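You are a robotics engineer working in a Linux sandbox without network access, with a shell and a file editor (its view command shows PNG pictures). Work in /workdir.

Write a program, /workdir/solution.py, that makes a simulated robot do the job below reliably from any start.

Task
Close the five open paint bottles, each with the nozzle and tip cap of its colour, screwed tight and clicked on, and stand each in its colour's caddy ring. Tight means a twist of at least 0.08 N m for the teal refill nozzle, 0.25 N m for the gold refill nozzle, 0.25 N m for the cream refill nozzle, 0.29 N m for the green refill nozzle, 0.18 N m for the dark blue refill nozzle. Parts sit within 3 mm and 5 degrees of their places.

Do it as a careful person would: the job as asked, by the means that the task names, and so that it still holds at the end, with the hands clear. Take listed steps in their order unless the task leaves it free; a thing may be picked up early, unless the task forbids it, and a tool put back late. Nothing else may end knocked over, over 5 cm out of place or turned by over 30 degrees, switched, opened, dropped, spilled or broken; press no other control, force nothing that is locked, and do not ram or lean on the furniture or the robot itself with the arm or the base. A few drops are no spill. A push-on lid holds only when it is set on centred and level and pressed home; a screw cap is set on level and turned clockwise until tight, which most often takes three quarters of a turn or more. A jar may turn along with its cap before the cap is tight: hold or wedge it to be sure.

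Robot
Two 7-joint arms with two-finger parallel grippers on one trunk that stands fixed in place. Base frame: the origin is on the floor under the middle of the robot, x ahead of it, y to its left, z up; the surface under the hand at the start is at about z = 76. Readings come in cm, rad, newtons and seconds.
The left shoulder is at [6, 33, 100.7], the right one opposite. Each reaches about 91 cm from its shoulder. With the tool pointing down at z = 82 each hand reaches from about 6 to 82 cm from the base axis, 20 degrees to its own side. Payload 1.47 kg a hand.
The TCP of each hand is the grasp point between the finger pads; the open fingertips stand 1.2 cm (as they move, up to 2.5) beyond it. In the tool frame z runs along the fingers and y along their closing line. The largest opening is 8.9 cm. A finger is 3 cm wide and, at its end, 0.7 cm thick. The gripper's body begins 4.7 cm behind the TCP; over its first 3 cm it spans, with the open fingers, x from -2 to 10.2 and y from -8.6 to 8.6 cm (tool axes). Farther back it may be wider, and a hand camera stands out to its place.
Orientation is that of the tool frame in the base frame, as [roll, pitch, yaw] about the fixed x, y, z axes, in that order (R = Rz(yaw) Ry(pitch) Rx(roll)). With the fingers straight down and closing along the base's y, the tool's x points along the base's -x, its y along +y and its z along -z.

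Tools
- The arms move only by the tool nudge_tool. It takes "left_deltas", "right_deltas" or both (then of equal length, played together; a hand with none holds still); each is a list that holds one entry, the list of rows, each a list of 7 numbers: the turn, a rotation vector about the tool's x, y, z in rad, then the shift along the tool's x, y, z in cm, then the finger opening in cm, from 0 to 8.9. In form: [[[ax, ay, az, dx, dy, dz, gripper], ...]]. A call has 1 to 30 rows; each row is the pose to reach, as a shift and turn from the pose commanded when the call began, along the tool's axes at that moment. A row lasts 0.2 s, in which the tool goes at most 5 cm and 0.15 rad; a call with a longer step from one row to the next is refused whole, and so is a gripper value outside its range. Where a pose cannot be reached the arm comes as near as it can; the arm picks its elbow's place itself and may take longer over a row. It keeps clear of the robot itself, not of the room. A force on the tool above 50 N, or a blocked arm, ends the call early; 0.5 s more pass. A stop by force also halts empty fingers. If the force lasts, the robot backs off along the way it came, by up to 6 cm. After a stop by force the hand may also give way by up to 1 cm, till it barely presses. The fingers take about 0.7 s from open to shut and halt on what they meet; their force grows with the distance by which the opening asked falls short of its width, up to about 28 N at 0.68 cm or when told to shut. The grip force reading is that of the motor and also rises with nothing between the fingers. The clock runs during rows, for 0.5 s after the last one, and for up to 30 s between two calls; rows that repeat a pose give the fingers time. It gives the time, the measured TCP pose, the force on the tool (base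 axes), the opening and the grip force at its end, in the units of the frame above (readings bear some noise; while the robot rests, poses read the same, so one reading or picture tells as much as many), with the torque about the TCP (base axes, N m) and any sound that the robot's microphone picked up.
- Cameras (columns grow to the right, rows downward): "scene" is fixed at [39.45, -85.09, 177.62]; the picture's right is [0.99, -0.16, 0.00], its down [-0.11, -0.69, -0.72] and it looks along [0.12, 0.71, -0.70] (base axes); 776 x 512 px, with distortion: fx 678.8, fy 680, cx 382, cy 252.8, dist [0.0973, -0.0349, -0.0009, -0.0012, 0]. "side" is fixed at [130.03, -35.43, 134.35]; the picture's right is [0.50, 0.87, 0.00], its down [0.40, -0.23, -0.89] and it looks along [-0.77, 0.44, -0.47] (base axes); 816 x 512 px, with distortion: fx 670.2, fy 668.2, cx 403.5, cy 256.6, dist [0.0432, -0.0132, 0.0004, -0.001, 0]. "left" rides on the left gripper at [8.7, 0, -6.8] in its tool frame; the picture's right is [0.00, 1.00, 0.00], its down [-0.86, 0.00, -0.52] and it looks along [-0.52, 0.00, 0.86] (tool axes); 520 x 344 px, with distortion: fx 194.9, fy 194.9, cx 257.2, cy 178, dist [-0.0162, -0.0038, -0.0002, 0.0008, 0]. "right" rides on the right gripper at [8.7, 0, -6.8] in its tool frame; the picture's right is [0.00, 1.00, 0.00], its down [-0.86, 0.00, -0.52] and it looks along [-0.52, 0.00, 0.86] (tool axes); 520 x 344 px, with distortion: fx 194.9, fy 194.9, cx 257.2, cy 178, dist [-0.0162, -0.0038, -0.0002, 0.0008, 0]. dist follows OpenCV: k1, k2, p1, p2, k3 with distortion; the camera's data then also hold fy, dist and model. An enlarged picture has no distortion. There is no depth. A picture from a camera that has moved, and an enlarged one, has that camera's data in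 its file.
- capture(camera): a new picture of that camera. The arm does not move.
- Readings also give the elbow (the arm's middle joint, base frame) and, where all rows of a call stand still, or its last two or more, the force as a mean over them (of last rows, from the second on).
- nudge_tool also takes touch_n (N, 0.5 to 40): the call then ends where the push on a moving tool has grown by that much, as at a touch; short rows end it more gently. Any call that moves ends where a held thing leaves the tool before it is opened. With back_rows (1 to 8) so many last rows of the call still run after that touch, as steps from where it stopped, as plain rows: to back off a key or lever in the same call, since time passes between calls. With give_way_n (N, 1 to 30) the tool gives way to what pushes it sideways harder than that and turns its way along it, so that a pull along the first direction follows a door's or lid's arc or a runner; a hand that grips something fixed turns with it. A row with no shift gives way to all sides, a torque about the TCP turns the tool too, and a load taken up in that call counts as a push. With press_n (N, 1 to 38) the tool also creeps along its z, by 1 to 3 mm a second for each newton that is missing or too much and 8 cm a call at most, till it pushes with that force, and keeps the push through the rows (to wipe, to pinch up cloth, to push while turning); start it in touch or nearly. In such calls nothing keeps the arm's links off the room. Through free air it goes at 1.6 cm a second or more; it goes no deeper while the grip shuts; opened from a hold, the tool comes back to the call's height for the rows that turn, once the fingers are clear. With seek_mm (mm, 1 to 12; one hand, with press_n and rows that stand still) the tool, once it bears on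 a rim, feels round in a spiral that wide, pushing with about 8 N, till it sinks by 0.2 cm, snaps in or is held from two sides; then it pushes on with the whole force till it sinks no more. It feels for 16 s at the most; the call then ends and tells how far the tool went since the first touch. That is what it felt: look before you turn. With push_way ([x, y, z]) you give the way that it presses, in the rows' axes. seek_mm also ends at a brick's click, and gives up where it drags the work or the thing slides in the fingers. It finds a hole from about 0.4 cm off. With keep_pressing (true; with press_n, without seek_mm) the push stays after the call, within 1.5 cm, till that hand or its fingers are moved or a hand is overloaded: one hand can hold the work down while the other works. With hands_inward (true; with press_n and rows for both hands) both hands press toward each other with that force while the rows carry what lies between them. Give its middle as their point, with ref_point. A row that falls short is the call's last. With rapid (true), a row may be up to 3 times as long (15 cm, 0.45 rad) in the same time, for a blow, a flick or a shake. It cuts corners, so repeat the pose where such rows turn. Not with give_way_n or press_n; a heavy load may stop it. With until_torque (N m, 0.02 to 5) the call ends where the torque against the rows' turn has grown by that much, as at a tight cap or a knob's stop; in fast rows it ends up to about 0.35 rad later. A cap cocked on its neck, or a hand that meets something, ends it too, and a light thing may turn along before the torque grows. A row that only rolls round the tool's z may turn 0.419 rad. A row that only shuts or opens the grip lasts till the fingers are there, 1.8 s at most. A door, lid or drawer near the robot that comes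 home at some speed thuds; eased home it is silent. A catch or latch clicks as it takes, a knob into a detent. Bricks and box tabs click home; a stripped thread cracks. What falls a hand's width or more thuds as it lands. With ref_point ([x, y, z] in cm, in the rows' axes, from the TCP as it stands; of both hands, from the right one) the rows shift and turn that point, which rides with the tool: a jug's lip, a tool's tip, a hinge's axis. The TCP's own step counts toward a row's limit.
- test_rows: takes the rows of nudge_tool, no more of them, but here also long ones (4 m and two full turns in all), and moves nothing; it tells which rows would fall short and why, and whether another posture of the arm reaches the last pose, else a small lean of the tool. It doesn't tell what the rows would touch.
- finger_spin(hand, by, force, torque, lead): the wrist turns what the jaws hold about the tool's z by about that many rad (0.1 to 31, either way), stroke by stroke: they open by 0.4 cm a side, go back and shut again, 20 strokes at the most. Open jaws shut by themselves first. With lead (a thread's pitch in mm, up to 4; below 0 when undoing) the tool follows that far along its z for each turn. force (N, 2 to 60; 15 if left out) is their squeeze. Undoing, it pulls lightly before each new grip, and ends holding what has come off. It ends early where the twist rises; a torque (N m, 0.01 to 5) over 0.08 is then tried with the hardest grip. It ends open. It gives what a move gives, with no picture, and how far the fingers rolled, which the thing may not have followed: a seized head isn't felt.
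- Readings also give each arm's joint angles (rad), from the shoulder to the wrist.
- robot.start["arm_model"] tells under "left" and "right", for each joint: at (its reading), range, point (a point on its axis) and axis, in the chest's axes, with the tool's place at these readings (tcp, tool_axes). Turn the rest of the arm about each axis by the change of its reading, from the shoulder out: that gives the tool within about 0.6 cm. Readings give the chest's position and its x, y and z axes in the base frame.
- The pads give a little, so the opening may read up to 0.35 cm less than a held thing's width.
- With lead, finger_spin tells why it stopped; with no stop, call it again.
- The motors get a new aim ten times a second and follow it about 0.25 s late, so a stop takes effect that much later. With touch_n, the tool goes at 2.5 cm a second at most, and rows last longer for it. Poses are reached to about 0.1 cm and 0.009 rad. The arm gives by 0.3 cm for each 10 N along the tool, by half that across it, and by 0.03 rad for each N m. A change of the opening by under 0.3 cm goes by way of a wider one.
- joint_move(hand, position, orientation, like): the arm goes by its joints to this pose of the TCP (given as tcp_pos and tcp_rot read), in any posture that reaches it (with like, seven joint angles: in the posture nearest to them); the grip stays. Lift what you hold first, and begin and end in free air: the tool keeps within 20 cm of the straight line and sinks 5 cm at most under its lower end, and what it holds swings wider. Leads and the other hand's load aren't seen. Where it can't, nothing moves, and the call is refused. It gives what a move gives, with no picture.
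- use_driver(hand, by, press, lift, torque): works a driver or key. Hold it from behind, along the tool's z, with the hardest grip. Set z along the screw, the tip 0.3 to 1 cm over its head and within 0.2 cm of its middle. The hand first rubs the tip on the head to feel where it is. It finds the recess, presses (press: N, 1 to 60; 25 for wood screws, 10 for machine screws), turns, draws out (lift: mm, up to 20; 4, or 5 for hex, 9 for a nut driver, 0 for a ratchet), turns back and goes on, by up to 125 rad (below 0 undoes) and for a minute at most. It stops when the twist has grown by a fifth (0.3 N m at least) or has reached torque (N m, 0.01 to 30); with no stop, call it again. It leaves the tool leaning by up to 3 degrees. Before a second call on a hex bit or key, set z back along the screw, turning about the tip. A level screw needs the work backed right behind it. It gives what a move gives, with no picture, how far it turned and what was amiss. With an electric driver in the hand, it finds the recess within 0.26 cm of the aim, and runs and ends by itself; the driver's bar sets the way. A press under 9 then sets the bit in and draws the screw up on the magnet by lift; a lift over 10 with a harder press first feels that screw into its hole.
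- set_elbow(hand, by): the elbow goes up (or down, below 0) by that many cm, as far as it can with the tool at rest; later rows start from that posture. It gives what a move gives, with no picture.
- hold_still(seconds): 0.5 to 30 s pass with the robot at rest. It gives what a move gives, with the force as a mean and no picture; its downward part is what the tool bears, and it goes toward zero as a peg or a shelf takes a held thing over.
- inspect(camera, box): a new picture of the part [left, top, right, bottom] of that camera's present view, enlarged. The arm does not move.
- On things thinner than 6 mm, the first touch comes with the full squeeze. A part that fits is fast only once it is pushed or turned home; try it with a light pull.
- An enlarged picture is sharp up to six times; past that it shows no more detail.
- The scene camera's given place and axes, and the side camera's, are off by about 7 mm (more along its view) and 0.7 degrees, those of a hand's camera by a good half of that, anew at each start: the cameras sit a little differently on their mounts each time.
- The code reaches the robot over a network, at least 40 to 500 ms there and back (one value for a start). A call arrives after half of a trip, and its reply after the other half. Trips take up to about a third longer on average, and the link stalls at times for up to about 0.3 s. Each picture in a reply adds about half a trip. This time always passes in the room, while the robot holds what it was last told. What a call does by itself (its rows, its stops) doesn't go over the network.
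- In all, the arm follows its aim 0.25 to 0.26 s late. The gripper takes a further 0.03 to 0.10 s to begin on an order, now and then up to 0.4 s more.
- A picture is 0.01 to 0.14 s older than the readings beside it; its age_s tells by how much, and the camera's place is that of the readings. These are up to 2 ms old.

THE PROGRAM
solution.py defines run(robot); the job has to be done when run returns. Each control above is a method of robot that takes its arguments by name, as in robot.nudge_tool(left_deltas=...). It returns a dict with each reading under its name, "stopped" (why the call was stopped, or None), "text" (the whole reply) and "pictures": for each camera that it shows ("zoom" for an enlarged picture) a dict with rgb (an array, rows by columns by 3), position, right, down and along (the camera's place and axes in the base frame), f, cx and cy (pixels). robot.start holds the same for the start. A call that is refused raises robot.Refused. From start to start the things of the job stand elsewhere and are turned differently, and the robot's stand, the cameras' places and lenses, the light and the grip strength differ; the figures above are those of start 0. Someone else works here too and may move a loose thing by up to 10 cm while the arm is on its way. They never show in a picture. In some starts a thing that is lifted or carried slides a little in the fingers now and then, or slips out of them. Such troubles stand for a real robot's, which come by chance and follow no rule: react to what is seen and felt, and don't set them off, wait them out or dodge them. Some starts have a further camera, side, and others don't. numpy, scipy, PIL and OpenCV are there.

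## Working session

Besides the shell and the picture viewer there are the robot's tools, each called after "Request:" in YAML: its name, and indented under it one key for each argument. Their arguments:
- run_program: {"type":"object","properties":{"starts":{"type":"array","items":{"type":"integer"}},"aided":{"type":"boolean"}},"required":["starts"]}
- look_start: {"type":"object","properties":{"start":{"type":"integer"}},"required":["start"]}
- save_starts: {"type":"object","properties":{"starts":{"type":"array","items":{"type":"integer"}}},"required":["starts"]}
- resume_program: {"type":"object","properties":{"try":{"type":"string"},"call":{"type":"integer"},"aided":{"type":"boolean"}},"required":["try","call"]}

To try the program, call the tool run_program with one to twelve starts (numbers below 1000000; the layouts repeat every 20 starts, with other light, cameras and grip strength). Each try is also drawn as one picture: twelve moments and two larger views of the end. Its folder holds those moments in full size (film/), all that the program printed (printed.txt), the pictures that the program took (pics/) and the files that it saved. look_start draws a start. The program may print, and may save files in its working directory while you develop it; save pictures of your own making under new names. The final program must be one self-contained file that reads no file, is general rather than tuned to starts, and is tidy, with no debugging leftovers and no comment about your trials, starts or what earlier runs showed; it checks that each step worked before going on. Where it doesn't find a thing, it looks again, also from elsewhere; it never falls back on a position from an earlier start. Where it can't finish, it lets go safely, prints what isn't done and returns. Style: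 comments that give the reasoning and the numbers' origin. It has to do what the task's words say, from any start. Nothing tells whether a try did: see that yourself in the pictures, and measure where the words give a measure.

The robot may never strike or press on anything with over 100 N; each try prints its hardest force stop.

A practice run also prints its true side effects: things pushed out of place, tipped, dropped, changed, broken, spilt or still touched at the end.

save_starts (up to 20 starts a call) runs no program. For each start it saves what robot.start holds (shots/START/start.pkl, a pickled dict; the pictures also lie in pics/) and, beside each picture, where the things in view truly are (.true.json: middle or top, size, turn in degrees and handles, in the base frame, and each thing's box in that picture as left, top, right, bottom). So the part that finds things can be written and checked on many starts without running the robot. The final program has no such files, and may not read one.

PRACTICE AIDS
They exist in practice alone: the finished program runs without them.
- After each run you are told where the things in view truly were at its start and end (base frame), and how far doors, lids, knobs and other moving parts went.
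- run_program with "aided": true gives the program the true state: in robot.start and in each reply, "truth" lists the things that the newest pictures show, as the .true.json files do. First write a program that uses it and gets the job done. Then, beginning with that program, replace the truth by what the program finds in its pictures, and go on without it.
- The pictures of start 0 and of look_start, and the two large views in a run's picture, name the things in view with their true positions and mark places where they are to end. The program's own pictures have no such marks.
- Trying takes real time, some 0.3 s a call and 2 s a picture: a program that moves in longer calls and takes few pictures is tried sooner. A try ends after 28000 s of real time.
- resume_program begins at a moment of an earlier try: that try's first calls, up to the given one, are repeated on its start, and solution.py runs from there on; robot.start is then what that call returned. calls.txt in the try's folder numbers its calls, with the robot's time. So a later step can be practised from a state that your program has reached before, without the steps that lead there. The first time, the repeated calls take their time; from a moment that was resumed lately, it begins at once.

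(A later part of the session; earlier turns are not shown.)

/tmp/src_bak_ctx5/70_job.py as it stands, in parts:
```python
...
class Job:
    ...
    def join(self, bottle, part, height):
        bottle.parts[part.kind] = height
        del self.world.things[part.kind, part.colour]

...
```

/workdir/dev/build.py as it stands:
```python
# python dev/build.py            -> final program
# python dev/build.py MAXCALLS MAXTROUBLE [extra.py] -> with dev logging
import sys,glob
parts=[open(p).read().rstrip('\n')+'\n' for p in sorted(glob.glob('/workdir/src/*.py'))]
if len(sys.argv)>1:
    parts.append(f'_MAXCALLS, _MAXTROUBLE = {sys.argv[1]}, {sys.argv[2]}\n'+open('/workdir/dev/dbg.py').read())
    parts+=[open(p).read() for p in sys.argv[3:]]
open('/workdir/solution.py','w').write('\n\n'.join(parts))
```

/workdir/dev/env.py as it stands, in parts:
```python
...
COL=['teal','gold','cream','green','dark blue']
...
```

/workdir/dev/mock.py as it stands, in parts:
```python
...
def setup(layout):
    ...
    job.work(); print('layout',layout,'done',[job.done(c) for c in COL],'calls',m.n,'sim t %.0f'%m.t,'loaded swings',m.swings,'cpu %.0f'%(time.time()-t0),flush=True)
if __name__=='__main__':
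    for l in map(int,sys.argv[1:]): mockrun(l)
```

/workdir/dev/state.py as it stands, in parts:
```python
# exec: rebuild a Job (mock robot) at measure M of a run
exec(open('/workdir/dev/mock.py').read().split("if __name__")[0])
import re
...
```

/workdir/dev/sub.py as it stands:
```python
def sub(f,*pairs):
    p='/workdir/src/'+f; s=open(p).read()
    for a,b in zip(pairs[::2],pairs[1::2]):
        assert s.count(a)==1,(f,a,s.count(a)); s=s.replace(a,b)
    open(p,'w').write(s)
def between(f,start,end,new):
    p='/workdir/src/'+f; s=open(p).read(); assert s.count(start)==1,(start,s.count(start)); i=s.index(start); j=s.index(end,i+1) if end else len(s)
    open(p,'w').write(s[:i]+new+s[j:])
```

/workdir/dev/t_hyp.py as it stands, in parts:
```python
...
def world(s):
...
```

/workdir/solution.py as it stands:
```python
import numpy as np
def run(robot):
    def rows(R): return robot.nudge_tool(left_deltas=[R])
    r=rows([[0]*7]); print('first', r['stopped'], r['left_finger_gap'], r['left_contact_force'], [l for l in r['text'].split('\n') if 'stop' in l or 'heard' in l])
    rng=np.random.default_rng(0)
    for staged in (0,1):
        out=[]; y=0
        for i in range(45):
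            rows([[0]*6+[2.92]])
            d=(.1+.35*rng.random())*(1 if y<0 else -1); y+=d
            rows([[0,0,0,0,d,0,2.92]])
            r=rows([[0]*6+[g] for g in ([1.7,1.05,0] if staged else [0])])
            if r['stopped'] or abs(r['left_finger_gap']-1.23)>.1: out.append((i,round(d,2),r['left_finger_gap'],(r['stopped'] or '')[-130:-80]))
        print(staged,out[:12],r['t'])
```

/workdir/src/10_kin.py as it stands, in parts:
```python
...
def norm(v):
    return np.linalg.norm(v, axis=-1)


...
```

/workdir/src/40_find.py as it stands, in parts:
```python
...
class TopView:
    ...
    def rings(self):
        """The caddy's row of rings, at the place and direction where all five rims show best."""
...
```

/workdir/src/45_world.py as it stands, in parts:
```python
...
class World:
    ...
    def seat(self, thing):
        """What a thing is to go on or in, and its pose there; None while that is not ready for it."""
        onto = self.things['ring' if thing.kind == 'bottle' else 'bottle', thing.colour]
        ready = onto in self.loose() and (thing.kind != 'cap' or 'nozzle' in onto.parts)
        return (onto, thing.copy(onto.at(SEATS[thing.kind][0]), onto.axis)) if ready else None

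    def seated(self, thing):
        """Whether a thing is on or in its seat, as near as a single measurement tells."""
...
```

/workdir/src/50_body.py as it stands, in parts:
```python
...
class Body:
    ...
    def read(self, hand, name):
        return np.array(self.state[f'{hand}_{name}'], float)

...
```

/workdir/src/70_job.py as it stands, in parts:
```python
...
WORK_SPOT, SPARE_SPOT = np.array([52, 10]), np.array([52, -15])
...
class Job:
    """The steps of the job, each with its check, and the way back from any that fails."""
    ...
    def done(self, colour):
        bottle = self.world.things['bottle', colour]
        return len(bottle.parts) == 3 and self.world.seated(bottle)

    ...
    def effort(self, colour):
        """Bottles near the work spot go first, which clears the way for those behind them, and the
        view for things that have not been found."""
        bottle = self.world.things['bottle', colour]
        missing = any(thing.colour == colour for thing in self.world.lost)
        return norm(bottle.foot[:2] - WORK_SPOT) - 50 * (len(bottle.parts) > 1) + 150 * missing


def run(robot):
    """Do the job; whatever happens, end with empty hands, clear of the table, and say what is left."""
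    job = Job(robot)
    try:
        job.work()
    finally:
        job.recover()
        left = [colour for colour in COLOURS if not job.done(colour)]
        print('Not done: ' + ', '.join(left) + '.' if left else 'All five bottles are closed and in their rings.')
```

```bash
cd /workdir; export OMP_NUM_THREADS=1 OPENBLAS_NUM_THREADS=1; cat > /tmp/e.py <<'E'
exec(open('/workdir/dev/sub.py').read())
sub('70_job.py',
'''        return norm(bottle.foot[:2] - WORK_SPOT) - 50 * (len(bottle.parts) > 1) + 150 * missing
''','''        return norm(bottle.foot[:2] - WORK_SPOT) - 50 * (len(bottle.parts) > 1) + 150 * missing

    def report(self):
        """Say what is not done. A nozzle or cap that is fast on its bottle is no longer a thing of its own."""
        faults = {'nozzle': 'is not screwed on', 'cap': 'is not clicked on', 'bottle': 'is not in its ring'}
        left = [f'the {thing} {faults[thing.kind]}' for thing in self.world.things.values()
                if thing.kind in faults and not (thing.kind == 'bottle' and self.world.seated(thing))]
        print('Not done: ' + '; '.join(left) + '.' if left else 'All five bottles are closed and in their rings.')
''',
'''        left = [colour for colour in COLOURS if not job.done(colour)]
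        print('Not done: ' + ', '.join(left) + '.' if left else 'All five bottles are closed and in their rings.')
''','''        job.report()
''')
E
python /tmp/e.py; python dev/build.py; python dev/unused.py; cat > /tmp/t.py <<'E'
exec(open('/workdir/dev/mock.py').read().split("if __name__")[0])
m,job=setup(5); job.report(); Job(m).report()
for c in COL:
    b=job.world.things['bottle',c]; job.world.join(b,job.world.things['nozzle',c],11.1); job.world.join(b,job.world.things['cap',c],13.7); job.world.put(b,job.world.seat(b)[1])
job.report()
E
python /tmp/t.py | cut -c1-200; grep -n "^ *#" solution.py | cut -d: -f2- | sed 's/^ *//' | cut -c1-135; grep -n -i "open(\|pickle\|truth\|debug\|trial\|start [0-9]" solution.py
```

```text
attrs never read set()
globals []
no docstring ['__init__', '__init__', '__init__', '__init__', '__init__', '__init__']
Not done: the teal bottle is not in its ring; the gold bottle is not in its ring; the cream bottle is not in its ring; the green bottle is not in its ring; the dark blue bottle is not in its ring; the
Not done: the teal bottle is not in its ring; the gold bottle is not in its ring; the cream bottle is not in its ring; the green bottle is not in its ring; the dark blue bottle is not in its ring; the
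All five bottles are closed and in their rings.
# In the order of the caddy's rings.
# From the task and the robot's description: the least twist (N m) that is tight, the table's height,
# the widest opening, and the place and axes of a hand's camera in the tool frame.
# Sizes, measured in enlarged pictures: the thickness of the mat, the peg strip and the caddy's base,
# and the spacing of the rings.
# How high a thing's foot is over that of what it goes on or in, and how far it slides to get there.
# The thread, with a pitch of 3 mm, draws a nozzle down to this height in about 9 rad.
# ---------------------------------------------------------------- geometry
# One seed for each family of postures: elbow up, elbow out, wrist turned either way, wrist bent back.
# An error of 0.004 is 1.2 mm, about as near as the arm gets to any pose.
# ---------------------------------------------------------------- things and the robot's body
# Distances from the surface are tabled in cells of this size, up to RIM beyond it.
# Edges show at the outline's convex corners (circles) and where the sight line grazes a wall (sides).
# Outlines in cm, measured on enlarged side views of the parts.
# The same parts as rows of spheres (height, radius), for quick tests of room and sight.
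# The two pads are the first so many of a gripper's spheres.
# The height of each part's foot; the hand that carries the thing, and its pose when gripped.
# ---------------------------------------------------------------- measuring in pictures
# Exposure and white balance change from picture to picture; table and mat are the grey card.
# Cream in full light is overexposed, which bleaches it to pale yellow.
# Pixels along the normal for each cm and rad that the thing, or the camera, moves.
# Between the fingers it may be too dark for any colour.
# Shadows change brightness alone, so a change of hue counts threefold.
# Seen along its axis, a thing's glossy wall mirrors the table and loses its own colour.
# In deep shade all is dark; a dark thing then stands out by being darker still.
# An edge is strong if it is clear of the grain and has the thing's colour on its inner side only.
# Neighbouring edge points err together: 1.5 px each, and 0.4 mm for the outline itself.
# Blur and gloss swell or shrink a whole contour by a little; that says nothing of its pose.
# Gloss runs along the axis, so look to either side of it too.
# In the shade, or with only its collar in sight, a nozzle's colour is neither proved nor
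# disproved. It is then told from other dark things by a collar that is black all over.
# ---------------------------------------------------------------- finding things
# The layers are at the heights of the parts, standing and lying; a thing is a blob of its own size.
# A nozzle that lies in the shade may show nothing but its black collar.
# A rim has a radius of 2.55 cm and is 5.1 cm over the table.
# Inverse depths from 110 to 11 cm, in steps of about half a pixel of parallax.
# Keep clear matches only, and none so low that they may be stains or the small parts.
# Other things may lie on that line too: keep the longest run without a gap of 8 cm.
# Stereo is good to 1 cm. The views from all round sharpen that: near each end, look for the line
# where the lit top meets the darker front in all of them.
# It is some 30 cm deep and 3.3 cm thick.
# ---------------------------------------------------------------- what is where
# How far a guessed pose may be off: shift and turn along x, y and z.
# Least rating at which a thing counts as seen: above the 0.2 that stray edges give, and highest for
# a cap, whose short outline many things fit.
# Levels of belief, in units of that rating.
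# Where the map of clutter begins.
# Ghosts are places where a thing was sought in vain.
# It may be anywhere along the thread.
# A bottle within 9 mm of its ring's middle can only be inside it.
# Mismatches give lone points; real edges give dozens within a cell's neighbourhood.
# Specks that stand alone are mismatches too: the edges of a cup or a box fill many more cells.
# A point is good to about 1 cm.
# A bottle smears its colour over its surroundings, so these are searched last.
# What the top view shows of a lying nozzle is its collar, 1 cm from its middle.
# ---------------------------------------------------------------- moving
# Rows count from the commanded pose. The joints move in steps of 0.1 degrees, which scatters
# the tool by 0.5 mm round that pose, so it is reckoned along and not just read.
# After a stop or a press, the robot takes the pose it has got to as the commanded one.
# Easing peaks at 1.5 times the mean speed, which must stay within 5 cm and 0.15 rad a row.
# ---------------------------------------------------------------- looking
# Where a hand stops to survey the table: x, y toward its own side, z (cm); yaw, lean and roll (degrees);
# whether it also takes a stereo triple. All lie well above the tallest things, and between them the two
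# hands see each spot of the table from several sides.
# It can slide and turn in the plane of the pads, but hardly out of it. A cap's sides are in
# their shadow, so there the pads' own place is trusted more than the picture.
# On a bottle it may sit too high, or cocked.
# One camera alone needs the height given.
# The description gives the mounts' errors as some 4 mm and 0.4 degrees, more along the view.
# The reported pose errs by up to 1 mm, alike for all pictures taken in one stance.
# The lower part of the picture shows only the fingers.
# Small things have look-alikes: doubtful ones must hold their own against all other places.
# Sure finds first: they rule out their places for the doubtful ones.
# A wide search may lock on to the wrong edges, so it must rate twice as well as a narrow one.
# Only its groove tells which way round a cap lies.
# ---------------------------------------------------------------- planning
# For each part: the radius where the pads touch, the stretch of the axis they may touch, the heights
# tried for their lowest corner, and how much wider than the part the fingers open.
# Angles between the tool's axis and the part's that are tried.
# A hand takes its last look from this far off, where its camera has the whole part in view.
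# The room that the fingers keep from what was measured from close by, and that a hand keeps on its way.
# An easy grasp costs 1.5 to 3; above this, a finger or a joint has little to spare.
# How much each joint's motion counts; a roll of the wrist sweeps little room.
# The pole in the robot's middle and the columns that its arms stand on.
# What lies can be gripped from its foot end too, with the pads reaching past the foot.
# A grip is worth more the longer the line of contact is and the farther inside the pad it lies.
# A camera that looks along the part's axis sees neither its tilt nor what lies under it.
# A cap's foot should stick out to be seen, and a bottle held by its collar has little room to slide.
# Chance costs up to this size keep a second attempt from repeating the first.
# The wrist, 27 cm behind the TCP, gets no farther than 76 cm from the shoulder.
# A steep tool is stiffer toward the table and keeps the wrist away from other things.
# Postures that are close together make for a short and simple carry.
# The turning hand's TCP ends 13.8 cm over the bottle's foot, and its fingers open to 4.3 cm.
# There is little room between the table and the turning hand, and it is the same all round.
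# Both hands reach this part of the table from above.
# Low things are less in the way than bottles.
# The camera sees freely from along the tool's axis to some 35 degrees toward the fingers.
# The working hand's own camera gives no depth, and hardly shows a tilt in the plane of its pads.
# The way need not have more room than its ends have.
# A joint move is fast and its path is not known exactly, so it stays above the open bottles.
# What is carried swings wide in a joint move, so that is the last choice for it.
# ---------------------------------------------------------------- the job
# Bottles are put down near the first spot, where one arm comes in easily from the side and the other from
# above; small parts near the second, out of their way.
# How far (cm) off the middle each part still finds its way on or in, and the force that then feels it down.
# How often a colour may go wrong before it is given up.
# Each find is checked from close by before it is touched, so later surveys may be less strict.
# The pads give by up to 0.35 cm.
# The two may have been nudged together.
# Arm and pads give by up to 0.9 mm for each newton.
# The fingertips end 3 mm over the collar's lower edge.
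# From set on to tight takes about 9 rad; the wrist gives 5 a stroke. A light push keeps the
# nozzle on its thread, and a twist of 0.06 N m, twice the sensor's noise, marks the thread's end.
# A jammed nozzle stands 4 mm too high. One that has run down the whole thread gets the benefit of the doubt.
# The gaps between them show only from the front, where no bottle hides another.
# A way that is blocked twice may be blocked by a phantom, which a new survey clears.
```

```bash
cd /workdir && python dev/build.py && python dev/unused.py; wc -l solution.py; md5sum solution.py; python -c "import ast;ast.parse(open('solution.py').read())"; head -60 solution.py
```

```text
attrs never read set()
globals []
no docstring ['__init__', '__init__', '__init__', '__init__', '__init__', '__init__']
2332 solution.py
0e96ddb93ec4063786d84df6e441c083  solution.py
"""Close five paint bottles and stand each in its ring of the caddy.

Bottles, nozzles, caps and rings are solids of revolution. The two hand cameras find them by colour
and measure them by fitting their outlines to the edges in the pictures. Then, colour by colour:

1. A bottle that lies, leans or is hard to hold is stood on the mat.
2. The nozzle is set on its neck; one hand holds the bottle while the other screws the nozzle tight.
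3. The cap is pressed on till it is heard to snap.
4. The bottle is stood in its ring.

Each step is checked by sight, touch or sound. If one fails, the hands put down what they hold, the
table is surveyed again, and the work goes on from what is found there.

Lengths are in cm, angles in rad and forces in N, in the base frame unless said otherwise. A pose of
a tool is (p, R): its TCP and its axes. Most functions take whole batches of poses or points.
"""
from contextlib import suppress
from itertools import product

import cv2
import numpy as np
from scipy import ndimage
from scipy.spatial.distance import cdist
from scipy.spatial.transform import Rotation

HANDS = ('left', 'right')
# In the order of the caddy's rings.
COLOURS = ('teal', 'gold', 'cream', 'green', 'dark blue')
UP = np.array([0., 0., 1.])
TURNS = np.radians(np.arange(0, 360, 15))
NO_BALLS = np.zeros((0, 4))

# From the task and the robot's description: the least twist (N m) that is tight, the table's height,
# the widest opening, and the place and axes of a hand's camera in the tool frame.
TIGHT = {'teal': .08, 'gold': .25, 'cream': .25, 'green': .29, 'dark blue': .18}
TABLE = 76.
WIDE_OPEN = 8.9
CAMERA_AT = np.array([8.7, 0, -6.8])
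CAMERA_AXES = np.array([[0, 1, 0], [-.8558, 0, -.5173], [-.5173, 0, .8558]]).T

# Sizes, measured in enlarged pictures: the thickness of the mat, the peg strip and the caddy's base,
# and the spacing of the rings.
MAT, STRIP, CADDY_BASE, RING_PITCH = .8, .8, 1.2, 6.
# How high a thing's foot is over that of what it goes on or in, and how far it slides to get there.
SEATS = {'nozzle': (11.5, .7), 'cap': (13.7, 1.6), 'bottle': (0, 3.15)}
# The thread, with a pitch of 3 mm, draws a nozzle down to this height in about 9 rad.
SCREWED = 11.1


# ---------------------------------------------------------------- geometry


def unit(v):
    v = np.asarray(v, float)
    return v / np.maximum(np.linalg.norm(v, axis=-1, keepdims=True), 1e-9)


def norm(v):
    return np.linalg.norm(v, axis=-1)
```

Request:
run_program:
  starts: [501,503,504,507,508,510,512,513,514,515,516,517]

```text
start 501: the program ran to its end; ended at 2059 s after 907 calls; force stops 0; side effects: none; picture: runs/018_start501/film.png
truly, at the start (base frame, cm): bottle caddy middle [63.0, 5.0, 79.0], turned -90.0 degrees; teal refill bottle middle [52.0, 16.6, 82.9], turned 17.0 degrees; gold refill bottle middle [65.0, 49.2, 78.2], turned 167.0 degrees; cream refill bottle middle [69.4, 35.9, 82.9], turned -94.0 degrees; green refill bottle middle [38.1, 16.9, 82.9], turned 77.0 degrees; dark blue refill bottle middle [46.8, 30.8, 82.9], turned 154.0 degrees; teal refill nozzle middle [51.0, -14.6, 78.9], turned -170.0 degrees; teal tip cap middle [54.0, -2.8, 77.9], turned 161.0 degrees; gold refill nozzle middle [71.8, 7.1, 78.1], turned 86.0 degrees; gold tip cap middle [38.2, 1.9, 77.9], turned -41.0 degrees; cream refill nozzle middle [59.3, -27.1, 78.9], turned -36.0 degrees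; cream tip cap middle [43.7, -17.7, 78.7], turned 18.0 degrees; green refill nozzle middle [55.3, -9.4, 78.9], turned -4.0 degrees; green tip cap middle [34.7, -8.8, 77.1], turned -9.0 degrees; dark blue refill nozzle middle [51.0, -24.8, 78.9], turned -121.0 degrees; dark blue tip cap middle [48.4, -9.5, 77.9], turned -171.0 degrees
truly, at the end (base frame, cm): bottle caddy middle [63.0, 5.0, 79.0], turned -90.0 degrees; teal refill bottle middle [63.0, 17.1, 84.1], turned -5.0 degrees; gold refill bottle middle [63.0, 11.0, 84.1], turned 106.0 degrees; cream refill bottle middle [63.0, 5.0, 84.1], turned -76.0 degrees; green refill bottle middle [63.0, -1.0, 84.1], turned 50.0 degrees; dark blue refill bottle middle [63.0, -6.9, 84.1], turned 153.0 degrees; teal refill nozzle middle [63.0, 17.1, 91.2], turned 107.0 degrees; teal tip cap middle [63.0, 17.1, 92.8], turned 169.0 degrees; gold refill nozzle middle [63.0, 11.0, 91.2], turned -62.0 degrees; gold tip cap middle [63.0, 11.0, 92.8], turned -18.0 degrees; cream refill nozzle middle [63.0, 5.0, 91.2], turned -144.0 degrees; cream tip cap middle [63.0, 5.0, 92.8], turned 171.0 degrees; green refill nozzle middle [63.0, -1.0, 91.2], turned 174.0 degrees; green tip cap middle [63.0, -1.0, 92.8], turned -36.0 degrees; dark blue refill nozzle middle [63.0, -6.9, 91.2], turned -134.0 degrees; dark blue tip cap middle [63.0, -6.9, 92.8], turned -85.0 degrees
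gold: there is no way to carry the gold bottle on.
gold: the gold bottle slipped in the fingers.
All five bottles are closed and in their rings.

start 503: the program ran to its end; ended at 2586 s after 1280 calls; force stops 0; side effects: none; picture: runs/018_start503/film.png
truly, at the start (base frame, cm): bottle caddy middle [68.6, 10.9, 79.0], turned -92.0 degrees; teal refill bottle middle [59.6, 17.6, 82.9], turned 154.0 degrees; gold refill bottle middle [72.3, 44.5, 82.9], turned 111.0 degrees; cream refill bottle middle [66.0, 33.0, 82.9], turned 152.0 degrees; green refill bottle middle [44.3, 14.4, 82.9], turned 10.0 degrees; dark blue refill bottle middle [54.2, 26.7, 82.9], turned 142.0 degrees; teal refill nozzle middle [55.6, -3.9, 78.9], turned -143.0 degrees; teal tip cap middle [56.5, -15.0, 77.9], turned 105.0 degrees; gold refill nozzle middle [73.1, -16.9, 78.9], turned -103.0 degrees; gold tip cap middle [53.7, 5.3, 77.9], turned 93.0 degrees; cream refill nozzle middle [81.3, 3.5, 76.9], turned -111.0 degrees; cream tip cap middle [56.9, -23.0, 77.9], turned -130.0 degrees; green refill nozzle middle [44.2, -0.7, 78.9], turned -8.0 degrees; green tip cap middle [56.8, 5.2, 77.9], turned 19.0 degrees; dark blue refill nozzle middle [40.0, -15.4, 78.1], turned -160.0 degrees; dark blue tip cap middle [47.9, -17.9, 78.7], turned 89.0 degrees
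truly, at the end (base frame, cm): bottle caddy middle [69.0, 10.2, 79.0], turned -92.0 degrees; teal refill bottle middle [69.3, 22.1, 84.1], turned 128.0 degrees; gold refill bottle middle [69.2, 16.3, 84.1], turned 136.0 degrees; cream refill bottle middle [69.0, 10.2, 84.1], turned -173.0 degrees; green refill bottle middle [68.8, 4.2, 84.1], turned -42.0 degrees; dark blue refill bottle middle [68.6, -1.8, 84.1], turned 149.0 degrees; teal refill nozzle middle [69.3, 22.1, 91.2], turned 26.0 degrees; teal tip cap middle [69.3, 22.1, 92.8], turned -161.0 degrees; gold refill nozzle middle [69.2, 16.3, 91.2], turned 133.0 degrees; gold tip cap middle [69.2, 16.3, 92.8], turned 91.0 degrees; cream refill nozzle middle [69.0, 10.2, 91.2], turned -62.0 degrees; cream tip cap middle [69.0, 10.2, 92.8], turned -123.0 degrees; green refill nozzle middle [68.8, 4.2, 91.2], turned 149.0 degrees; green tip cap middle [68.8, 4.2, 92.8], turned -19.0 degrees; dark blue refill nozzle middle [68.6, -1.8, 91.2], turned 34.0 degrees; dark blue tip cap middle [68.6, -1.8, 92.8], turned 96.0 degrees
All five bottles are closed and in their rings.

start 504: the program ran to its end; ended at 1639 s after 822 calls; force stops 0; side effects: none; picture: runs/018_start504/film.png
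truly, at the start (base frame, cm): bottle caddy middle [73.0, 15.0, 79.0], turned -90.0 degrees; teal refill bottle middle [61.4, 47.0, 82.9], turned 157.0 degrees; gold refill bottle middle [76.8, 44.3, 82.9], turned 105.0 degrees; cream refill bottle middle [82.1, 26.6, 82.6], turned -78.0 degrees; green refill bottle middle [68.2, 47.3, 82.9], turned 9.0 degrees; dark blue refill bottle middle [64.8, 22.7, 82.9], turned -146.0 degrees; teal refill nozzle middle [62.5, 2.0, 78.9], turned 109.0 degrees; teal tip cap middle [50.4, -6.3, 77.9], turned 51.0 degrees; gold refill nozzle middle [68.3, -25.4, 78.1], turned 99.0 degrees; gold tip cap middle [64.7, 16.2, 77.9], turned -174.0 degrees; cream refill nozzle middle [77.3, -18.9, 78.9], turned -114.0 degrees; cream tip cap middle [52.5, 13.5, 77.9], turned -3.0 degrees; green refill nozzle middle [61.5, 10.6, 78.9], turned 155.0 degrees; green tip cap middle [55.4, -25.1, 77.1], turned 81.0 degrees; dark blue refill nozzle middle [47.5, 10.5, 78.9], turned -129.0 degrees; dark blue tip cap middle [48.9, 4.3, 77.9], turned 4.0 degrees
truly, at the end (base frame, cm): bottle caddy middle [73.0, 15.0, 79.0], turned -90.0 degrees; teal refill bottle middle [73.0, 27.0, 84.1], turned -178.0 degrees; gold refill bottle middle [73.1, 21.0, 84.1], turned 102.0 degrees; cream refill bottle middle [73.1, 15.0, 84.1], turned 44.0 degrees; green refill bottle middle [73.0, 9.1, 84.1], turned 46.0 degrees; dark blue refill bottle middle [73.1, 3.0, 84.1], turned 166.0 degrees; teal refill nozzle middle [73.0, 27.0, 91.2], turned 6.0 degrees; teal tip cap middle [73.0, 27.0, 92.8], turned 64.0 degrees; gold refill nozzle middle [73.1, 21.0, 91.2], turned 22.0 degrees; gold tip cap middle [73.1, 21.0, 92.8], turned -162.0 degrees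; cream refill nozzle middle [73.1, 15.0, 91.2], turned -157.0 degrees; cream tip cap middle [73.1, 15.0, 92.8], turned 70.0 degrees; green refill nozzle middle [73.0, 9.1, 91.2], turned 62.0 degrees; green tip cap middle [73.0, 9.1, 92.8], turned -93.0 degrees; dark blue refill nozzle middle [73.1, 3.0, 91.2], turned 39.0 degrees; dark blue tip cap middle [73.1, 3.0, 92.8], turned -14.0 degrees
All five bottles are closed and in their rings.

start 507: the program ran to its end; ended at 1554 s after 865 calls; force stops 0; side effects: none; picture: runs/018_start507/film.png
truly, at the start (base frame, cm): bottle caddy middle [62.6, -6.2, 79.0], turned -88.0 degrees; teal refill bottle middle [40.4, 9.3, 82.9], turned 17.0 degrees; gold refill bottle middle [66.9, 29.5, 82.9], turned 24.0 degrees; cream refill bottle middle [66.0, 18.5, 82.9], turned -62.0 degrees; green refill bottle middle [50.2, 8.5, 82.9], turned -176.0 degrees; dark blue refill bottle middle [48.9, 40.5, 78.2], turned 2.0 degrees; teal refill nozzle middle [34.8, -15.6, 78.1], turned 26.0 degrees; teal tip cap middle [51.8, -20.3, 77.9], turned 24.0 degrees; gold refill nozzle middle [60.9, -33.3, 78.9], turned 28.0 degrees; gold tip cap middle [55.4, -8.2, 77.9], turned 167.0 degrees; cream refill nozzle middle [65.0, -43.7, 78.9], turned -31.0 degrees; cream tip cap middle [47.3, -20.6, 77.9], turned -53.0 degrees; green refill nozzle middle [37.9, -0.6, 78.9], turned 133.0 degrees; green tip cap middle [48.1, -40.0, 77.9], turned -95.0 degrees; dark blue refill nozzle middle [43.0, -13.0, 78.9], turned 142.0 degrees; dark blue tip cap middle [45.1, -6.4, 77.9], turned -150.0 degrees
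truly, at the end (base frame, cm): bottle caddy middle [62.6, -6.2, 79.0], turned -88.0 degrees; teal refill bottle middle [62.3, 5.9, 84.1], turned 48.0 degrees; gold refill bottle middle [62.4, -0.2, 84.1], turned -34.0 degrees; cream refill bottle middle [62.5, -6.2, 84.1], turned -76.0 degrees; green refill bottle middle [62.8, -12.1, 84.1], turned -164.0 degrees; dark blue refill bottle middle [62.8, -18.1, 84.1], turned 90.0 degrees; teal refill nozzle middle [62.3, 5.9, 91.2], turned -78.0 degrees; teal tip cap middle [62.3, 5.9, 92.8], turned 174.0 degrees; gold refill nozzle middle [62.4, -0.2, 91.2], turned -157.0 degrees; gold tip cap middle [62.4, -0.2, 92.8], turned 155.0 degrees; cream refill nozzle middle [62.5, -6.2, 91.2], turned -145.0 degrees; cream tip cap middle [62.5, -6.2, 92.8], turned 7.0 degrees; green refill nozzle middle [62.8, -12.1, 91.2], turned -14.0 degrees; green tip cap middle [62.8, -12.1, 92.8], turned -22.0 degrees; dark blue refill nozzle middle [62.8, -18.1, 91.2], turned -117.0 degrees; dark blue tip cap middle [62.8, -18.1, 92.8], turned -162.0 degrees
teal: the fingers did not close on the teal cap.
All five bottles are closed and in their rings.

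start 508: the program ran to its end; ended at 1616 s after 748 calls; force stops 0; side effects: none; picture: runs/018_start508/film.png
truly, at the start (base frame, cm): bottle caddy middle [63.0, -5.0, 79.0], turned -90.0 degrees; teal refill bottle middle [51.7, 0.2, 82.9], turned 133.0 degrees; gold refill bottle middle [59.7, 31.4, 82.9], turned 69.0 degrees; cream refill bottle middle [67.4, 24.0, 82.9], turned -123.0 degrees; green refill bottle middle [46.1, 21.6, 82.9], turned -168.0 degrees; dark blue refill bottle middle [38.1, 16.1, 82.9], turned -73.0 degrees; teal refill nozzle middle [50.3, -9.3, 78.9], turned 38.0 degrees; teal tip cap middle [54.4, -8.3, 77.9], turned 84.0 degrees; gold refill nozzle middle [62.3, -48.9, 76.9], turned -9.0 degrees; gold tip cap middle [34.8, -20.3, 77.1], turned -96.0 degrees; cream refill nozzle middle [65.7, -29.8, 78.9], turned -57.0 degrees; cream tip cap middle [43.1, -13.4, 77.9], turned 158.0 degrees; green refill nozzle middle [54.6, -21.8, 78.9], turned -87.0 degrees; green tip cap middle [54.7, -43.7, 77.1], turned 156.0 degrees; dark blue refill nozzle middle [35.7, -11.5, 78.1], turned 155.0 degrees; dark blue tip cap middle [56.6, -37.2, 77.9], turned 0.0 degrees
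truly, at the end (base frame, cm): bottle caddy middle [63.0, -5.0, 79.0], turned -90.0 degrees; teal refill bottle middle [62.9, 7.0, 84.1], turned 120.0 degrees; gold refill bottle middle [63.0, 1.1, 84.1], turned 8.0 degrees; cream refill bottle middle [63.1, -5.1, 84.1], turned -100.0 degrees; green refill bottle middle [63.0, -11.0, 84.1], turned 121.0 degrees; dark blue refill bottle middle [63.0, -17.0, 84.1], turned -123.0 degrees; teal refill nozzle middle [62.9, 7.0, 91.2], turned -141.0 degrees; teal tip cap middle [62.9, 7.0, 92.8], turned 86.0 degrees; gold refill nozzle middle [63.0, 1.1, 91.2], turned 62.0 degrees; gold tip cap middle [63.0, 1.1, 92.8], turned -54.0 degrees; cream refill nozzle middle [63.1, -5.1, 91.2], turned 151.0 degrees; cream tip cap middle [63.1, -5.1, 92.8], turned -133.0 degrees; green refill nozzle middle [63.0, -11.0, 91.2], turned 134.0 degrees; green tip cap middle [63.0, -11.0, 92.8], turned -140.0 degrees; dark blue refill nozzle middle [63.0, -17.0, 91.2], turned -127.0 degrees; dark blue tip cap middle [63.0, -17.0, 92.8], turned 86.0 degrees
All five bottles are closed and in their rings.

start 510: the program ran to its end; ended at 2059 s after 1309 calls; force stops 0; side effects: refill cream on the floor; picture: runs/018_start510/film.png
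truly, at the start (base frame, cm): bottle caddy middle [67.8, -9.3, 79.0], turned -85.0 degrees; teal refill bottle middle [58.1, 32.1, 82.9], turned -174.0 degrees; gold refill bottle middle [71.7, 22.7, 82.9], turned 26.0 degrees; cream refill bottle middle [70.7, 31.0, 82.9], turned 53.0 degrees; green refill bottle middle [46.2, 4.5, 82.9], turned 35.0 degrees; dark blue refill bottle middle [43.7, 25.9, 82.9], turned -141.0 degrees; teal refill nozzle middle [53.0, -8.5, 78.9], turned -172.0 degrees; teal tip cap middle [41.6, -32.0, 77.9], turned -19.0 degrees; gold refill nozzle middle [68.1, -43.2, 78.9], turned -7.0 degrees; gold tip cap middle [59.2, -39.5, 77.9], turned -2.0 degrees; cream refill nozzle middle [71.2, -37.4, 78.9], turned 9.0 degrees; cream tip cap middle [43.8, -29.5, 77.9], turned -173.0 degrees; green refill nozzle middle [57.4, -17.2, 78.9], turned -127.0 degrees; green tip cap middle [48.1, -14.6, 77.9], turned -47.0 degrees; dark blue refill nozzle middle [48.4, -4.0, 78.9], turned 118.0 degrees; dark blue tip cap middle [59.3, -44.7, 76.6], turned 179.0 degrees
truly, at the end (base frame, cm): bottle caddy middle [67.8, -9.3, 79.0], turned -85.0 degrees; teal refill bottle middle [66.7, 2.7, 84.1], turned 107.0 degrees; gold refill bottle middle [67.3, -3.2, 84.1], turned 3.0 degrees; cream refill bottle middle [30.5, -23.0, 2.2], turned 81.0 degrees; green refill bottle middle [68.3, -15.2, 84.1], turned 24.0 degrees; dark blue refill bottle middle [68.8, -21.2, 84.1], turned -166.0 degrees; teal refill nozzle middle [66.7, 2.7, 91.2], turned -33.0 degrees; teal tip cap middle [66.7, 2.7, 92.8], turned 96.0 degrees; gold refill nozzle middle [67.3, -3.2, 91.2], turned -133.0 degrees; gold tip cap middle [67.3, -3.2, 92.8], turned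 -51.0 degrees; cream refill nozzle middle [71.2, -37.4, 78.9], turned 9.0 degrees; cream tip cap middle [43.8, -29.5, 77.9], turned -173.0 degrees; green refill nozzle middle [68.3, -15.2, 91.2], turned 66.0 degrees; green tip cap middle [68.3, -15.2, 92.8], turned -44.0 degrees; dark blue refill nozzle middle [68.8, -21.2, 91.2], turned -56.0 degrees; dark blue tip cap middle [68.8, -21.2, 92.8], turned -6.0 degrees
dark blue: the dark blue cap is the other way round.
gold: the gold cap slipped in the fingers.
cream: the cream bottle slipped in the fingers.
cream: the cream bottle cannot be moved.
cream: the cream bottle cannot be moved.
cream: the cream bottle cannot be moved.
cream: the cream bottle cannot be moved.
cream: the cream bottle cannot be moved.
cream: the cream bottle has not been found.
cream: the cream bottle cannot be moved.
Not done: the cream bottle is not in its ring; the cream nozzle is not screwed on; the cream cap is not clicked on.

start 512: the program ran to its end; ended at 2088 s after 974 calls; force stops 0; side effects: none; picture: runs/018_start512/film.png
truly, at the start (base frame, cm): bottle caddy middle [64.1, -5.2, 79.0], turned -91.0 degrees; teal refill bottle middle [56.0, 25.6, 82.9], turned -81.0 degrees; gold refill bottle middle [65.3, 30.9, 82.9], turned -82.0 degrees; cream refill bottle middle [69.3, 23.7, 82.9], turned -30.0 degrees; green refill bottle middle [48.3, 29.3, 82.9], turned 147.0 degrees; dark blue refill bottle middle [55.7, -7.5, 82.9], turned -94.0 degrees; teal refill nozzle middle [34.3, -34.1, 78.1], turned 73.0 degrees; teal tip cap middle [49.3, -3.1, 77.9], turned 118.0 degrees; gold refill nozzle middle [65.3, -33.3, 78.9], turned -167.0 degrees; gold tip cap middle [43.9, 6.3, 77.9],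 turned 74.0 degrees; cream refill nozzle middle [76.8, -11.2, 76.9], turned -84.0 degrees; cream tip cap middle [55.5, -38.3, 77.9], turned 61.0 degrees; green refill nozzle middle [49.2, -39.1, 78.9], turned -77.0 degrees; green tip cap middle [56.5, 1.2, 77.9], turned 92.0 degrees; dark blue refill nozzle middle [50.8, -16.6, 78.9], turned -134.0 degrees; dark blue tip cap middle [38.4, -29.0, 77.9], turned -144.0 degrees
truly, at the end (base frame, cm): bottle caddy middle [64.1, -5.2, 79.0], turned -91.0 degrees; teal refill bottle middle [64.4, 6.9, 84.1], turned -169.0 degrees; gold refill bottle middle [64.2, 0.8, 84.1], turned -121.0 degrees; cream refill bottle middle [64.1, -5.2, 84.1], turned -37.0 degrees; green refill bottle middle [64.0, -11.2, 84.1], turned -136.0 degrees; dark blue refill bottle middle [63.9, -17.2, 84.1], turned -57.0 degrees; teal refill nozzle middle [64.4, 6.9, 91.2], turned -59.0 degrees; teal tip cap middle [64.4, 6.9, 92.8], turned 95.0 degrees; gold refill nozzle middle [64.2, 0.8, 91.2], turned -38.0 degrees; gold tip cap middle [64.2, 0.8, 92.8], turned 79.0 degrees; cream refill nozzle middle [64.1, -5.2, 91.2], turned 119.0 degrees; cream tip cap middle [64.1, -5.2, 92.8], turned -156.0 degrees; green refill nozzle middle [64.0, -11.2, 91.2], turned 114.0 degrees; green tip cap middle [64.0, -11.2, 92.8], turned -160.0 degrees; dark blue refill nozzle middle [63.9, -17.2, 91.2], turned 76.0 degrees; dark blue tip cap middle [63.9, -17.2, 92.8], turned -52.0 degrees
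teal: the teal cap slipped in the fingers.
dark blue: the dark blue nozzle slipped in the fingers.
cream: there is no way to carry the cream nozzle on.
All five bottles are closed and in their rings.

start 513: the program ran to its end; ended at 1746 s after 839 calls; force stops 0; side effects: none; picture: runs/018_start513/film.png
truly, at the start (base frame, cm): bottle caddy middle [63.0, 5.0, 79.0], turned -90.0 degrees; teal refill bottle middle [37.8, 18.1, 82.9], turned -91.0 degrees; gold refill bottle middle [60.0, 38.9, 82.9], turned -46.0 degrees; cream refill bottle middle [67.9, 31.6, 82.9], turned 162.0 degrees; green refill bottle middle [49.5, 10.7, 82.9], turned -23.0 degrees; dark blue refill bottle middle [49.2, 51.3, 78.2], turned -178.0 degrees; teal refill nozzle middle [56.9, -20.8, 78.9], turned 56.0 degrees; teal tip cap middle [45.2, -27.8, 78.7], turned -156.0 degrees; gold refill nozzle middle [65.6, -13.6, 78.9], turned -78.0 degrees; gold tip cap middle [47.8, -1.1, 77.9], turned 10.0 degrees; cream refill nozzle middle [65.9, -30.2, 78.9], turned 10.0 degrees; cream tip cap middle [35.4, -19.5, 77.1], turned -115.0 degrees; green refill nozzle middle [53.7, -1.5, 78.9], turned -107.0 degrees; green tip cap middle [35.0, 8.1, 77.1], turned 65.0 degrees; dark blue refill nozzle middle [55.4, -38.1, 76.9], turned -21.0 degrees; dark blue tip cap middle [55.7, 3.5, 77.9], turned 47.0 degrees
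truly, at the end (base frame, cm): bottle caddy middle [63.0, 5.0, 79.0], turned -90.0 degrees; teal refill bottle middle [63.0, 17.0, 84.1], turned -125.0 degrees; gold refill bottle middle [63.1, 10.9, 84.1], turned -81.0 degrees; cream refill bottle middle [62.9, 4.9, 84.1], turned 141.0 degrees; green refill bottle middle [63.0, -1.0, 84.1], turned -33.0 degrees; dark blue refill bottle middle [63.0, -7.0, 84.1], turned 91.0 degrees; teal refill nozzle middle [63.0, 17.0, 91.2], turned 170.0 degrees; teal tip cap middle [63.0, 17.0, 92.8], turned -116.0 degrees; gold refill nozzle middle [63.1, 10.9, 91.2], turned 155.0 degrees; gold tip cap middle [63.1, 10.9, 92.8], turned 30.0 degrees; cream refill nozzle middle [62.9, 4.9, 91.2], turned -155.0 degrees; cream tip cap middle [62.9, 4.9, 92.8], turned 178.0 degrees; green refill nozzle middle [63.0, -1.0, 91.2], turned 73.0 degrees; green tip cap middle [63.0, -1.0, 92.8], turned 71.0 degrees; dark blue refill nozzle middle [63.0, -7.0, 91.2], turned 55.0 degrees; dark blue tip cap middle [63.0, -7.0, 92.8], turned 121.0 degrees
dark blue: there is no way to carry the dark blue nozzle on.
All five bottles are closed and in their rings.

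start 514: the program ran to its end; ended at 1615 s after 795 calls; force stops 0; side effects: none; picture: runs/018_start514/film.png
truly, at the start (base frame, cm): bottle caddy middle [73.8, -1.4, 79.0], turned 89.0 degrees; teal refill bottle middle [49.5, 47.8, 78.2], turned -175.0 degrees; gold refill bottle middle [69.7, 29.5, 82.9], turned -36.0 degrees; cream refill bottle middle [68.7, 44.2, 78.2], turned 166.0 degrees; green refill bottle middle [42.9, 9.9, 82.9], turned -34.0 degrees; dark blue refill bottle middle [48.6, 19.8, 82.9], turned 159.0 degrees; teal refill nozzle middle [62.7, -22.3, 78.9], turned -9.0 degrees; teal tip cap middle [56.2, -16.1, 77.9], turned 21.0 degrees; gold refill nozzle middle [67.0, -43.6, 76.9], turned 51.0 degrees; gold tip cap middle [49.7, 12.1, 77.9], turned -128.0 degrees; cream refill nozzle middle [69.1, -32.5, 78.9], turned -44.0 degrees; cream tip cap middle [43.4, -32.1, 77.9], turned -135.0 degrees; green refill nozzle middle [62.4, 9.9, 78.9], turned -2.0 degrees; green tip cap middle [50.7, -9.9, 77.9], turned 149.0 degrees; dark blue refill nozzle middle [45.5, -6.0, 78.9], turned -170.0 degrees; dark blue tip cap middle [54.3, -12.8, 77.9], turned -11.0 degrees
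truly, at the end (base frame, cm): bottle caddy middle [73.8, -1.4, 79.0], turned 89.0 degrees; teal refill bottle middle [73.7, -13.4, 84.1], turned -63.0 degrees; gold refill bottle middle [73.8, -7.5, 84.1], turned -79.0 degrees; cream refill bottle middle [73.8, -1.4, 84.1], turned -115.0 degrees; green refill bottle middle [74.0, 4.6, 84.1], turned -79.0 degrees; dark blue refill bottle middle [73.8, 10.6, 84.1], turned -128.0 degrees; teal refill nozzle middle [73.7, -13.4, 91.2], turned 113.0 degrees; teal tip cap middle [73.7, -13.4, 92.8], turned -21.0 degrees; gold refill nozzle middle [73.8, -7.5, 91.2], turned -76.0 degrees; gold tip cap middle [73.8, -7.5, 92.8], turned -142.0 degrees; cream refill nozzle middle [73.8, -1.4, 91.2], turned 114.0 degrees; cream tip cap middle [73.8, -1.4, 92.8], turned -160.0 degrees; green refill nozzle middle [74.0, 4.6, 91.2], turned 145.0 degrees; green tip cap middle [74.0, 4.6, 92.8], turned 118.0 degrees; dark blue refill nozzle middle [73.8, 10.6, 91.2], turned 135.0 degrees; dark blue tip cap middle [73.8, 10.6, 92.8], turned 156.0 degrees
All five bottles are closed and in their rings.

start 515: the program ran to its end; ended at 2589 s after 1526 calls; force stops 0; side effects: none; picture: runs/018_start515/film.png
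truly, at the start (base frame, cm): bottle caddy middle [68.0, 0.0, 79.0], turned -90.0 degrees; teal refill bottle middle [50.0, 9.4, 82.9], turned -43.0 degrees; gold refill bottle middle [76.9, 26.3, 82.6], turned 178.0 degrees; cream refill bottle middle [64.7, 31.0, 82.9], turned -164.0 degrees; green refill bottle middle [59.1, 14.0, 82.9], turned -167.0 degrees; dark blue refill bottle middle [51.1, 46.4, 78.2], turned -180.0 degrees; teal refill nozzle middle [58.1, -34.0, 78.9], turned -118.0 degrees; teal tip cap middle [58.4, -39.1, 77.1], turned 89.0 degrees; gold refill nozzle middle [74.9, -27.5, 78.9], turned -4.0 degrees; gold tip cap middle [44.3, 13.4, 77.9], turned -101.0 degrees; cream refill nozzle middle [66.9, -20.4, 78.9], turned 25.0 degrees; cream tip cap middle [55.2, -2.8, 77.9], turned -90.0 degrees; green refill nozzle middle [63.4, -33.5, 78.9], turned 119.0 degrees; green tip cap middle [52.4, -3.4, 77.9], turned 57.0 degrees; dark blue refill nozzle middle [56.4, -25.8, 78.9], turned 94.0 degrees; dark blue tip cap middle [59.6, -9.9, 77.9], turned 163.0 degrees
truly, at the end (base frame, cm): bottle caddy middle [68.0, 0.0, 79.0], turned -90.0 degrees; teal refill bottle middle [49.9, 9.4, 82.9], turned -43.0 degrees; gold refill bottle middle [68.0, 6.0, 84.1], turned -65.0 degrees; cream refill bottle middle [67.9, 0.0, 84.1], turned -147.0 degrees; green refill bottle middle [68.1, -6.0, 84.1], turned -115.0 degrees; dark blue refill bottle middle [68.1, -11.9, 84.1], turned 43.0 degrees; teal refill nozzle middle [49.9, 9.4, 90.0], turned 108.0 degrees; teal tip cap middle [51.8, -14.8, 77.4], turned 14.0 degrees; gold refill nozzle middle [68.0, 6.0, 91.2], turned -109.0 degrees; gold tip cap middle [68.0, 6.0, 92.8], turned -29.0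 degrees; cream refill nozzle middle [67.9, 0.0, 91.2], turned -118.0 degrees; cream tip cap middle [67.9, 0.0, 92.8], turned -14.0 degrees; green refill nozzle middle [68.1, -6.0, 91.2], turned -33.0 degrees; green tip cap middle [68.1, -6.0, 92.8], turned 91.0 degrees; dark blue refill nozzle middle [68.1, -11.9, 91.2], turned -76.0 degrees; dark blue tip cap middle [68.1, -11.9, 92.8], turned -32.0 degrees
teal: the teal cap slipped in the fingers.
teal: the teal cap cannot be moved.
dark blue: the dark blue nozzle slipped in the fingers.
teal: the teal cap cannot be moved.
dark blue: there is no way to carry the dark blue nozzle on.
teal: the teal cap cannot be moved.
teal: the teal cap is not where it should be.
teal: the teal cap is not where it should be.
teal: the teal cap is not where it should be.
teal: the fingers did not close on the teal cap.
Not done: the teal bottle is not in its ring; the teal cap is not clicked on.

start 516: the program ran to its end; ended at 2173 s after 1018 calls; force stops 0; side effects: none; picture: runs/018_start516/film.png
truly, at the start (base frame, cm): bottle caddy middle [58.0, 10.0, 79.0], turned -90.0 degrees; teal refill bottle middle [32.1, 21.5, 82.9], turned 4.0 degrees; gold refill bottle middle [60.9, 32.5, 82.9], turned 133.0 degrees; cream refill bottle middle [66.9, 41.2, 82.6], turned -116.0 degrees; green refill bottle middle [39.4, 22.6, 82.9], turned -65.0 degrees; dark blue refill bottle middle [32.2, 37.2, 82.9], turned -14.0 degrees; teal refill nozzle middle [35.6, -35.3, 78.1], turned -42.0 degrees; teal tip cap middle [36.0, 8.2, 77.9], turned -70.0 degrees; gold refill nozzle middle [53.1, -21.1, 78.9], turned 4.0 degrees; gold tip cap middle [44.6, 23.9, 77.9], turned -81.0 degrees; cream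 refill nozzle middle [56.7, -27.1, 78.9], turned -169.0 degrees; cream tip cap middle [33.0, -0.2, 77.9], turned 83.0 degrees; green refill nozzle middle [51.5, -34.2, 78.1], turned -34.0 degrees; green tip cap middle [30.8, -25.4, 77.1], turned 16.0 degrees; dark blue refill nozzle middle [47.6, -6.1, 78.9], turned -65.0 degrees; dark blue tip cap middle [52.4, -14.3, 77.9], turned -152.0 degrees
truly, at the end (base frame, cm): bottle caddy middle [58.0, 10.0, 79.0], turned -90.0 degrees; teal refill bottle middle [58.0, 22.0, 84.1], turned -18.0 degrees; gold refill bottle middle [58.1, 16.0, 84.1], turned 93.0 degrees; cream refill bottle middle [57.9, 10.1, 84.1], turned 141.0 degrees; green refill bottle middle [58.0, 4.0, 84.1], turned -24.0 degrees; dark blue refill bottle middle [58.0, -2.0, 84.1], turned 13.0 degrees; teal refill nozzle middle [58.0, 22.0, 91.2], turned -52.0 degrees; teal tip cap middle [58.0, 22.0, 92.8], turned -43.0 degrees; gold refill nozzle middle [58.1, 16.0, 91.2], turned -172.0 degrees; gold tip cap middle [58.1, 16.0, 92.8], turned -105.0 degrees; cream refill nozzle middle [57.9, 10.1, 91.2], turned -58.0 degrees; cream tip cap middle [57.9, 10.1, 92.8], turned -18.0 degrees; green refill nozzle middle [58.0, 4.0, 91.2], turned 105.0 degrees; green tip cap middle [58.0, 4.0, 92.8], turned -18.0 degrees; dark blue refill nozzle middle [58.0, -2.0, 91.2], turned 121.0 degrees; dark blue tip cap middle [58.0, -2.0, 92.8], turned -126.0 degrees
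cream: the cream bottle cannot be moved.
cream: the cream bottle cannot be moved.
cream: the cream bottle did not come down on the mat.
While clearing up, the cream bottle did not come down on the mat.
All five bottles are closed and in their rings.

start 517: the program ran to its end; ended at 1378 s after 736 calls; force stops 0; side effects: none; picture: runs/018_start517/film.png
truly, at the start (base frame, cm): bottle caddy middle [62.6, 4.1, 79.0], turned -91.0 degrees; teal refill bottle middle [54.4, 17.8, 82.9], turned -165.0 degrees; gold refill bottle middle [63.8, 41.8, 82.9], turned 100.0 degrees; cream refill bottle middle [58.1, 26.2, 82.9], turned -60.0 degrees; green refill bottle middle [46.7, 11.1, 82.9], turned -11.0 degrees; dark blue refill bottle middle [44.4, 2.1, 82.9], turned 5.0 degrees; teal refill nozzle middle [45.7, -4.4, 78.9], turned -32.0 degrees; teal tip cap middle [54.4, -25.2, 77.9], turned 108.0 degrees; gold refill nozzle middle [67.2, -15.9, 78.9], turned -17.0 degrees; gold tip cap middle [36.5, -14.4, 77.9], turned 28.0 degrees; cream refill nozzle middle [70.7, -27.0, 78.4], turned 77.0 degrees; cream tip cap middle [46.8, -22.1, 77.9], turned -176.0 degrees; green refill nozzle middle [56.0, -20.0, 78.9], turned 69.0 degrees; green tip cap middle [40.5, -3.1, 77.9], turned -163.0 degrees; dark blue refill nozzle middle [56.0, -33.6, 78.9], turned -179.0 degrees; dark blue tip cap middle [50.1, -6.7, 77.9], turned 19.0 degrees
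truly, at the end (base frame, cm): bottle caddy middle [62.6, 4.1, 79.0], turned -91.0 degrees; teal refill bottle middle [62.9, 16.1, 84.1], turned -179.0 degrees; gold refill bottle middle [62.7, 10.0, 84.1], turned 24.0 degrees; cream refill bottle middle [62.5, 4.1, 84.1], turned -34.0 degrees; green refill bottle middle [62.5, -1.9, 84.1], turned -21.0 degrees; dark blue refill bottle middle [62.3, -7.9, 84.1], turned -49.0 degrees; teal refill nozzle middle [62.9, 16.1, 91.2], turned 164.0 degrees; teal tip cap middle [62.9, 16.1, 92.8], turned -146.0 degrees; gold refill nozzle middle [62.7, 10.0, 91.2], turned -176.0 degrees; gold tip cap middle [62.7, 10.0, 92.8], turned 12.0 degrees; cream refill nozzle middle [62.5, 4.1, 91.2], turned -19.0 degrees; cream tip cap middle [62.5, 4.1, 92.8], turned -60.0 degrees; green refill nozzle middle [62.5, -1.9, 91.2], turned -99.0 degrees; green tip cap middle [62.5, -1.9, 92.8], turned -143.0 degrees; dark blue refill nozzle middle [62.3, -7.9, 91.2], turned -23.0 degrees; dark blue tip cap middle [62.3, -7.9, 92.8], turned -34.0 degrees
All five bottles are closed and in their rings.
```

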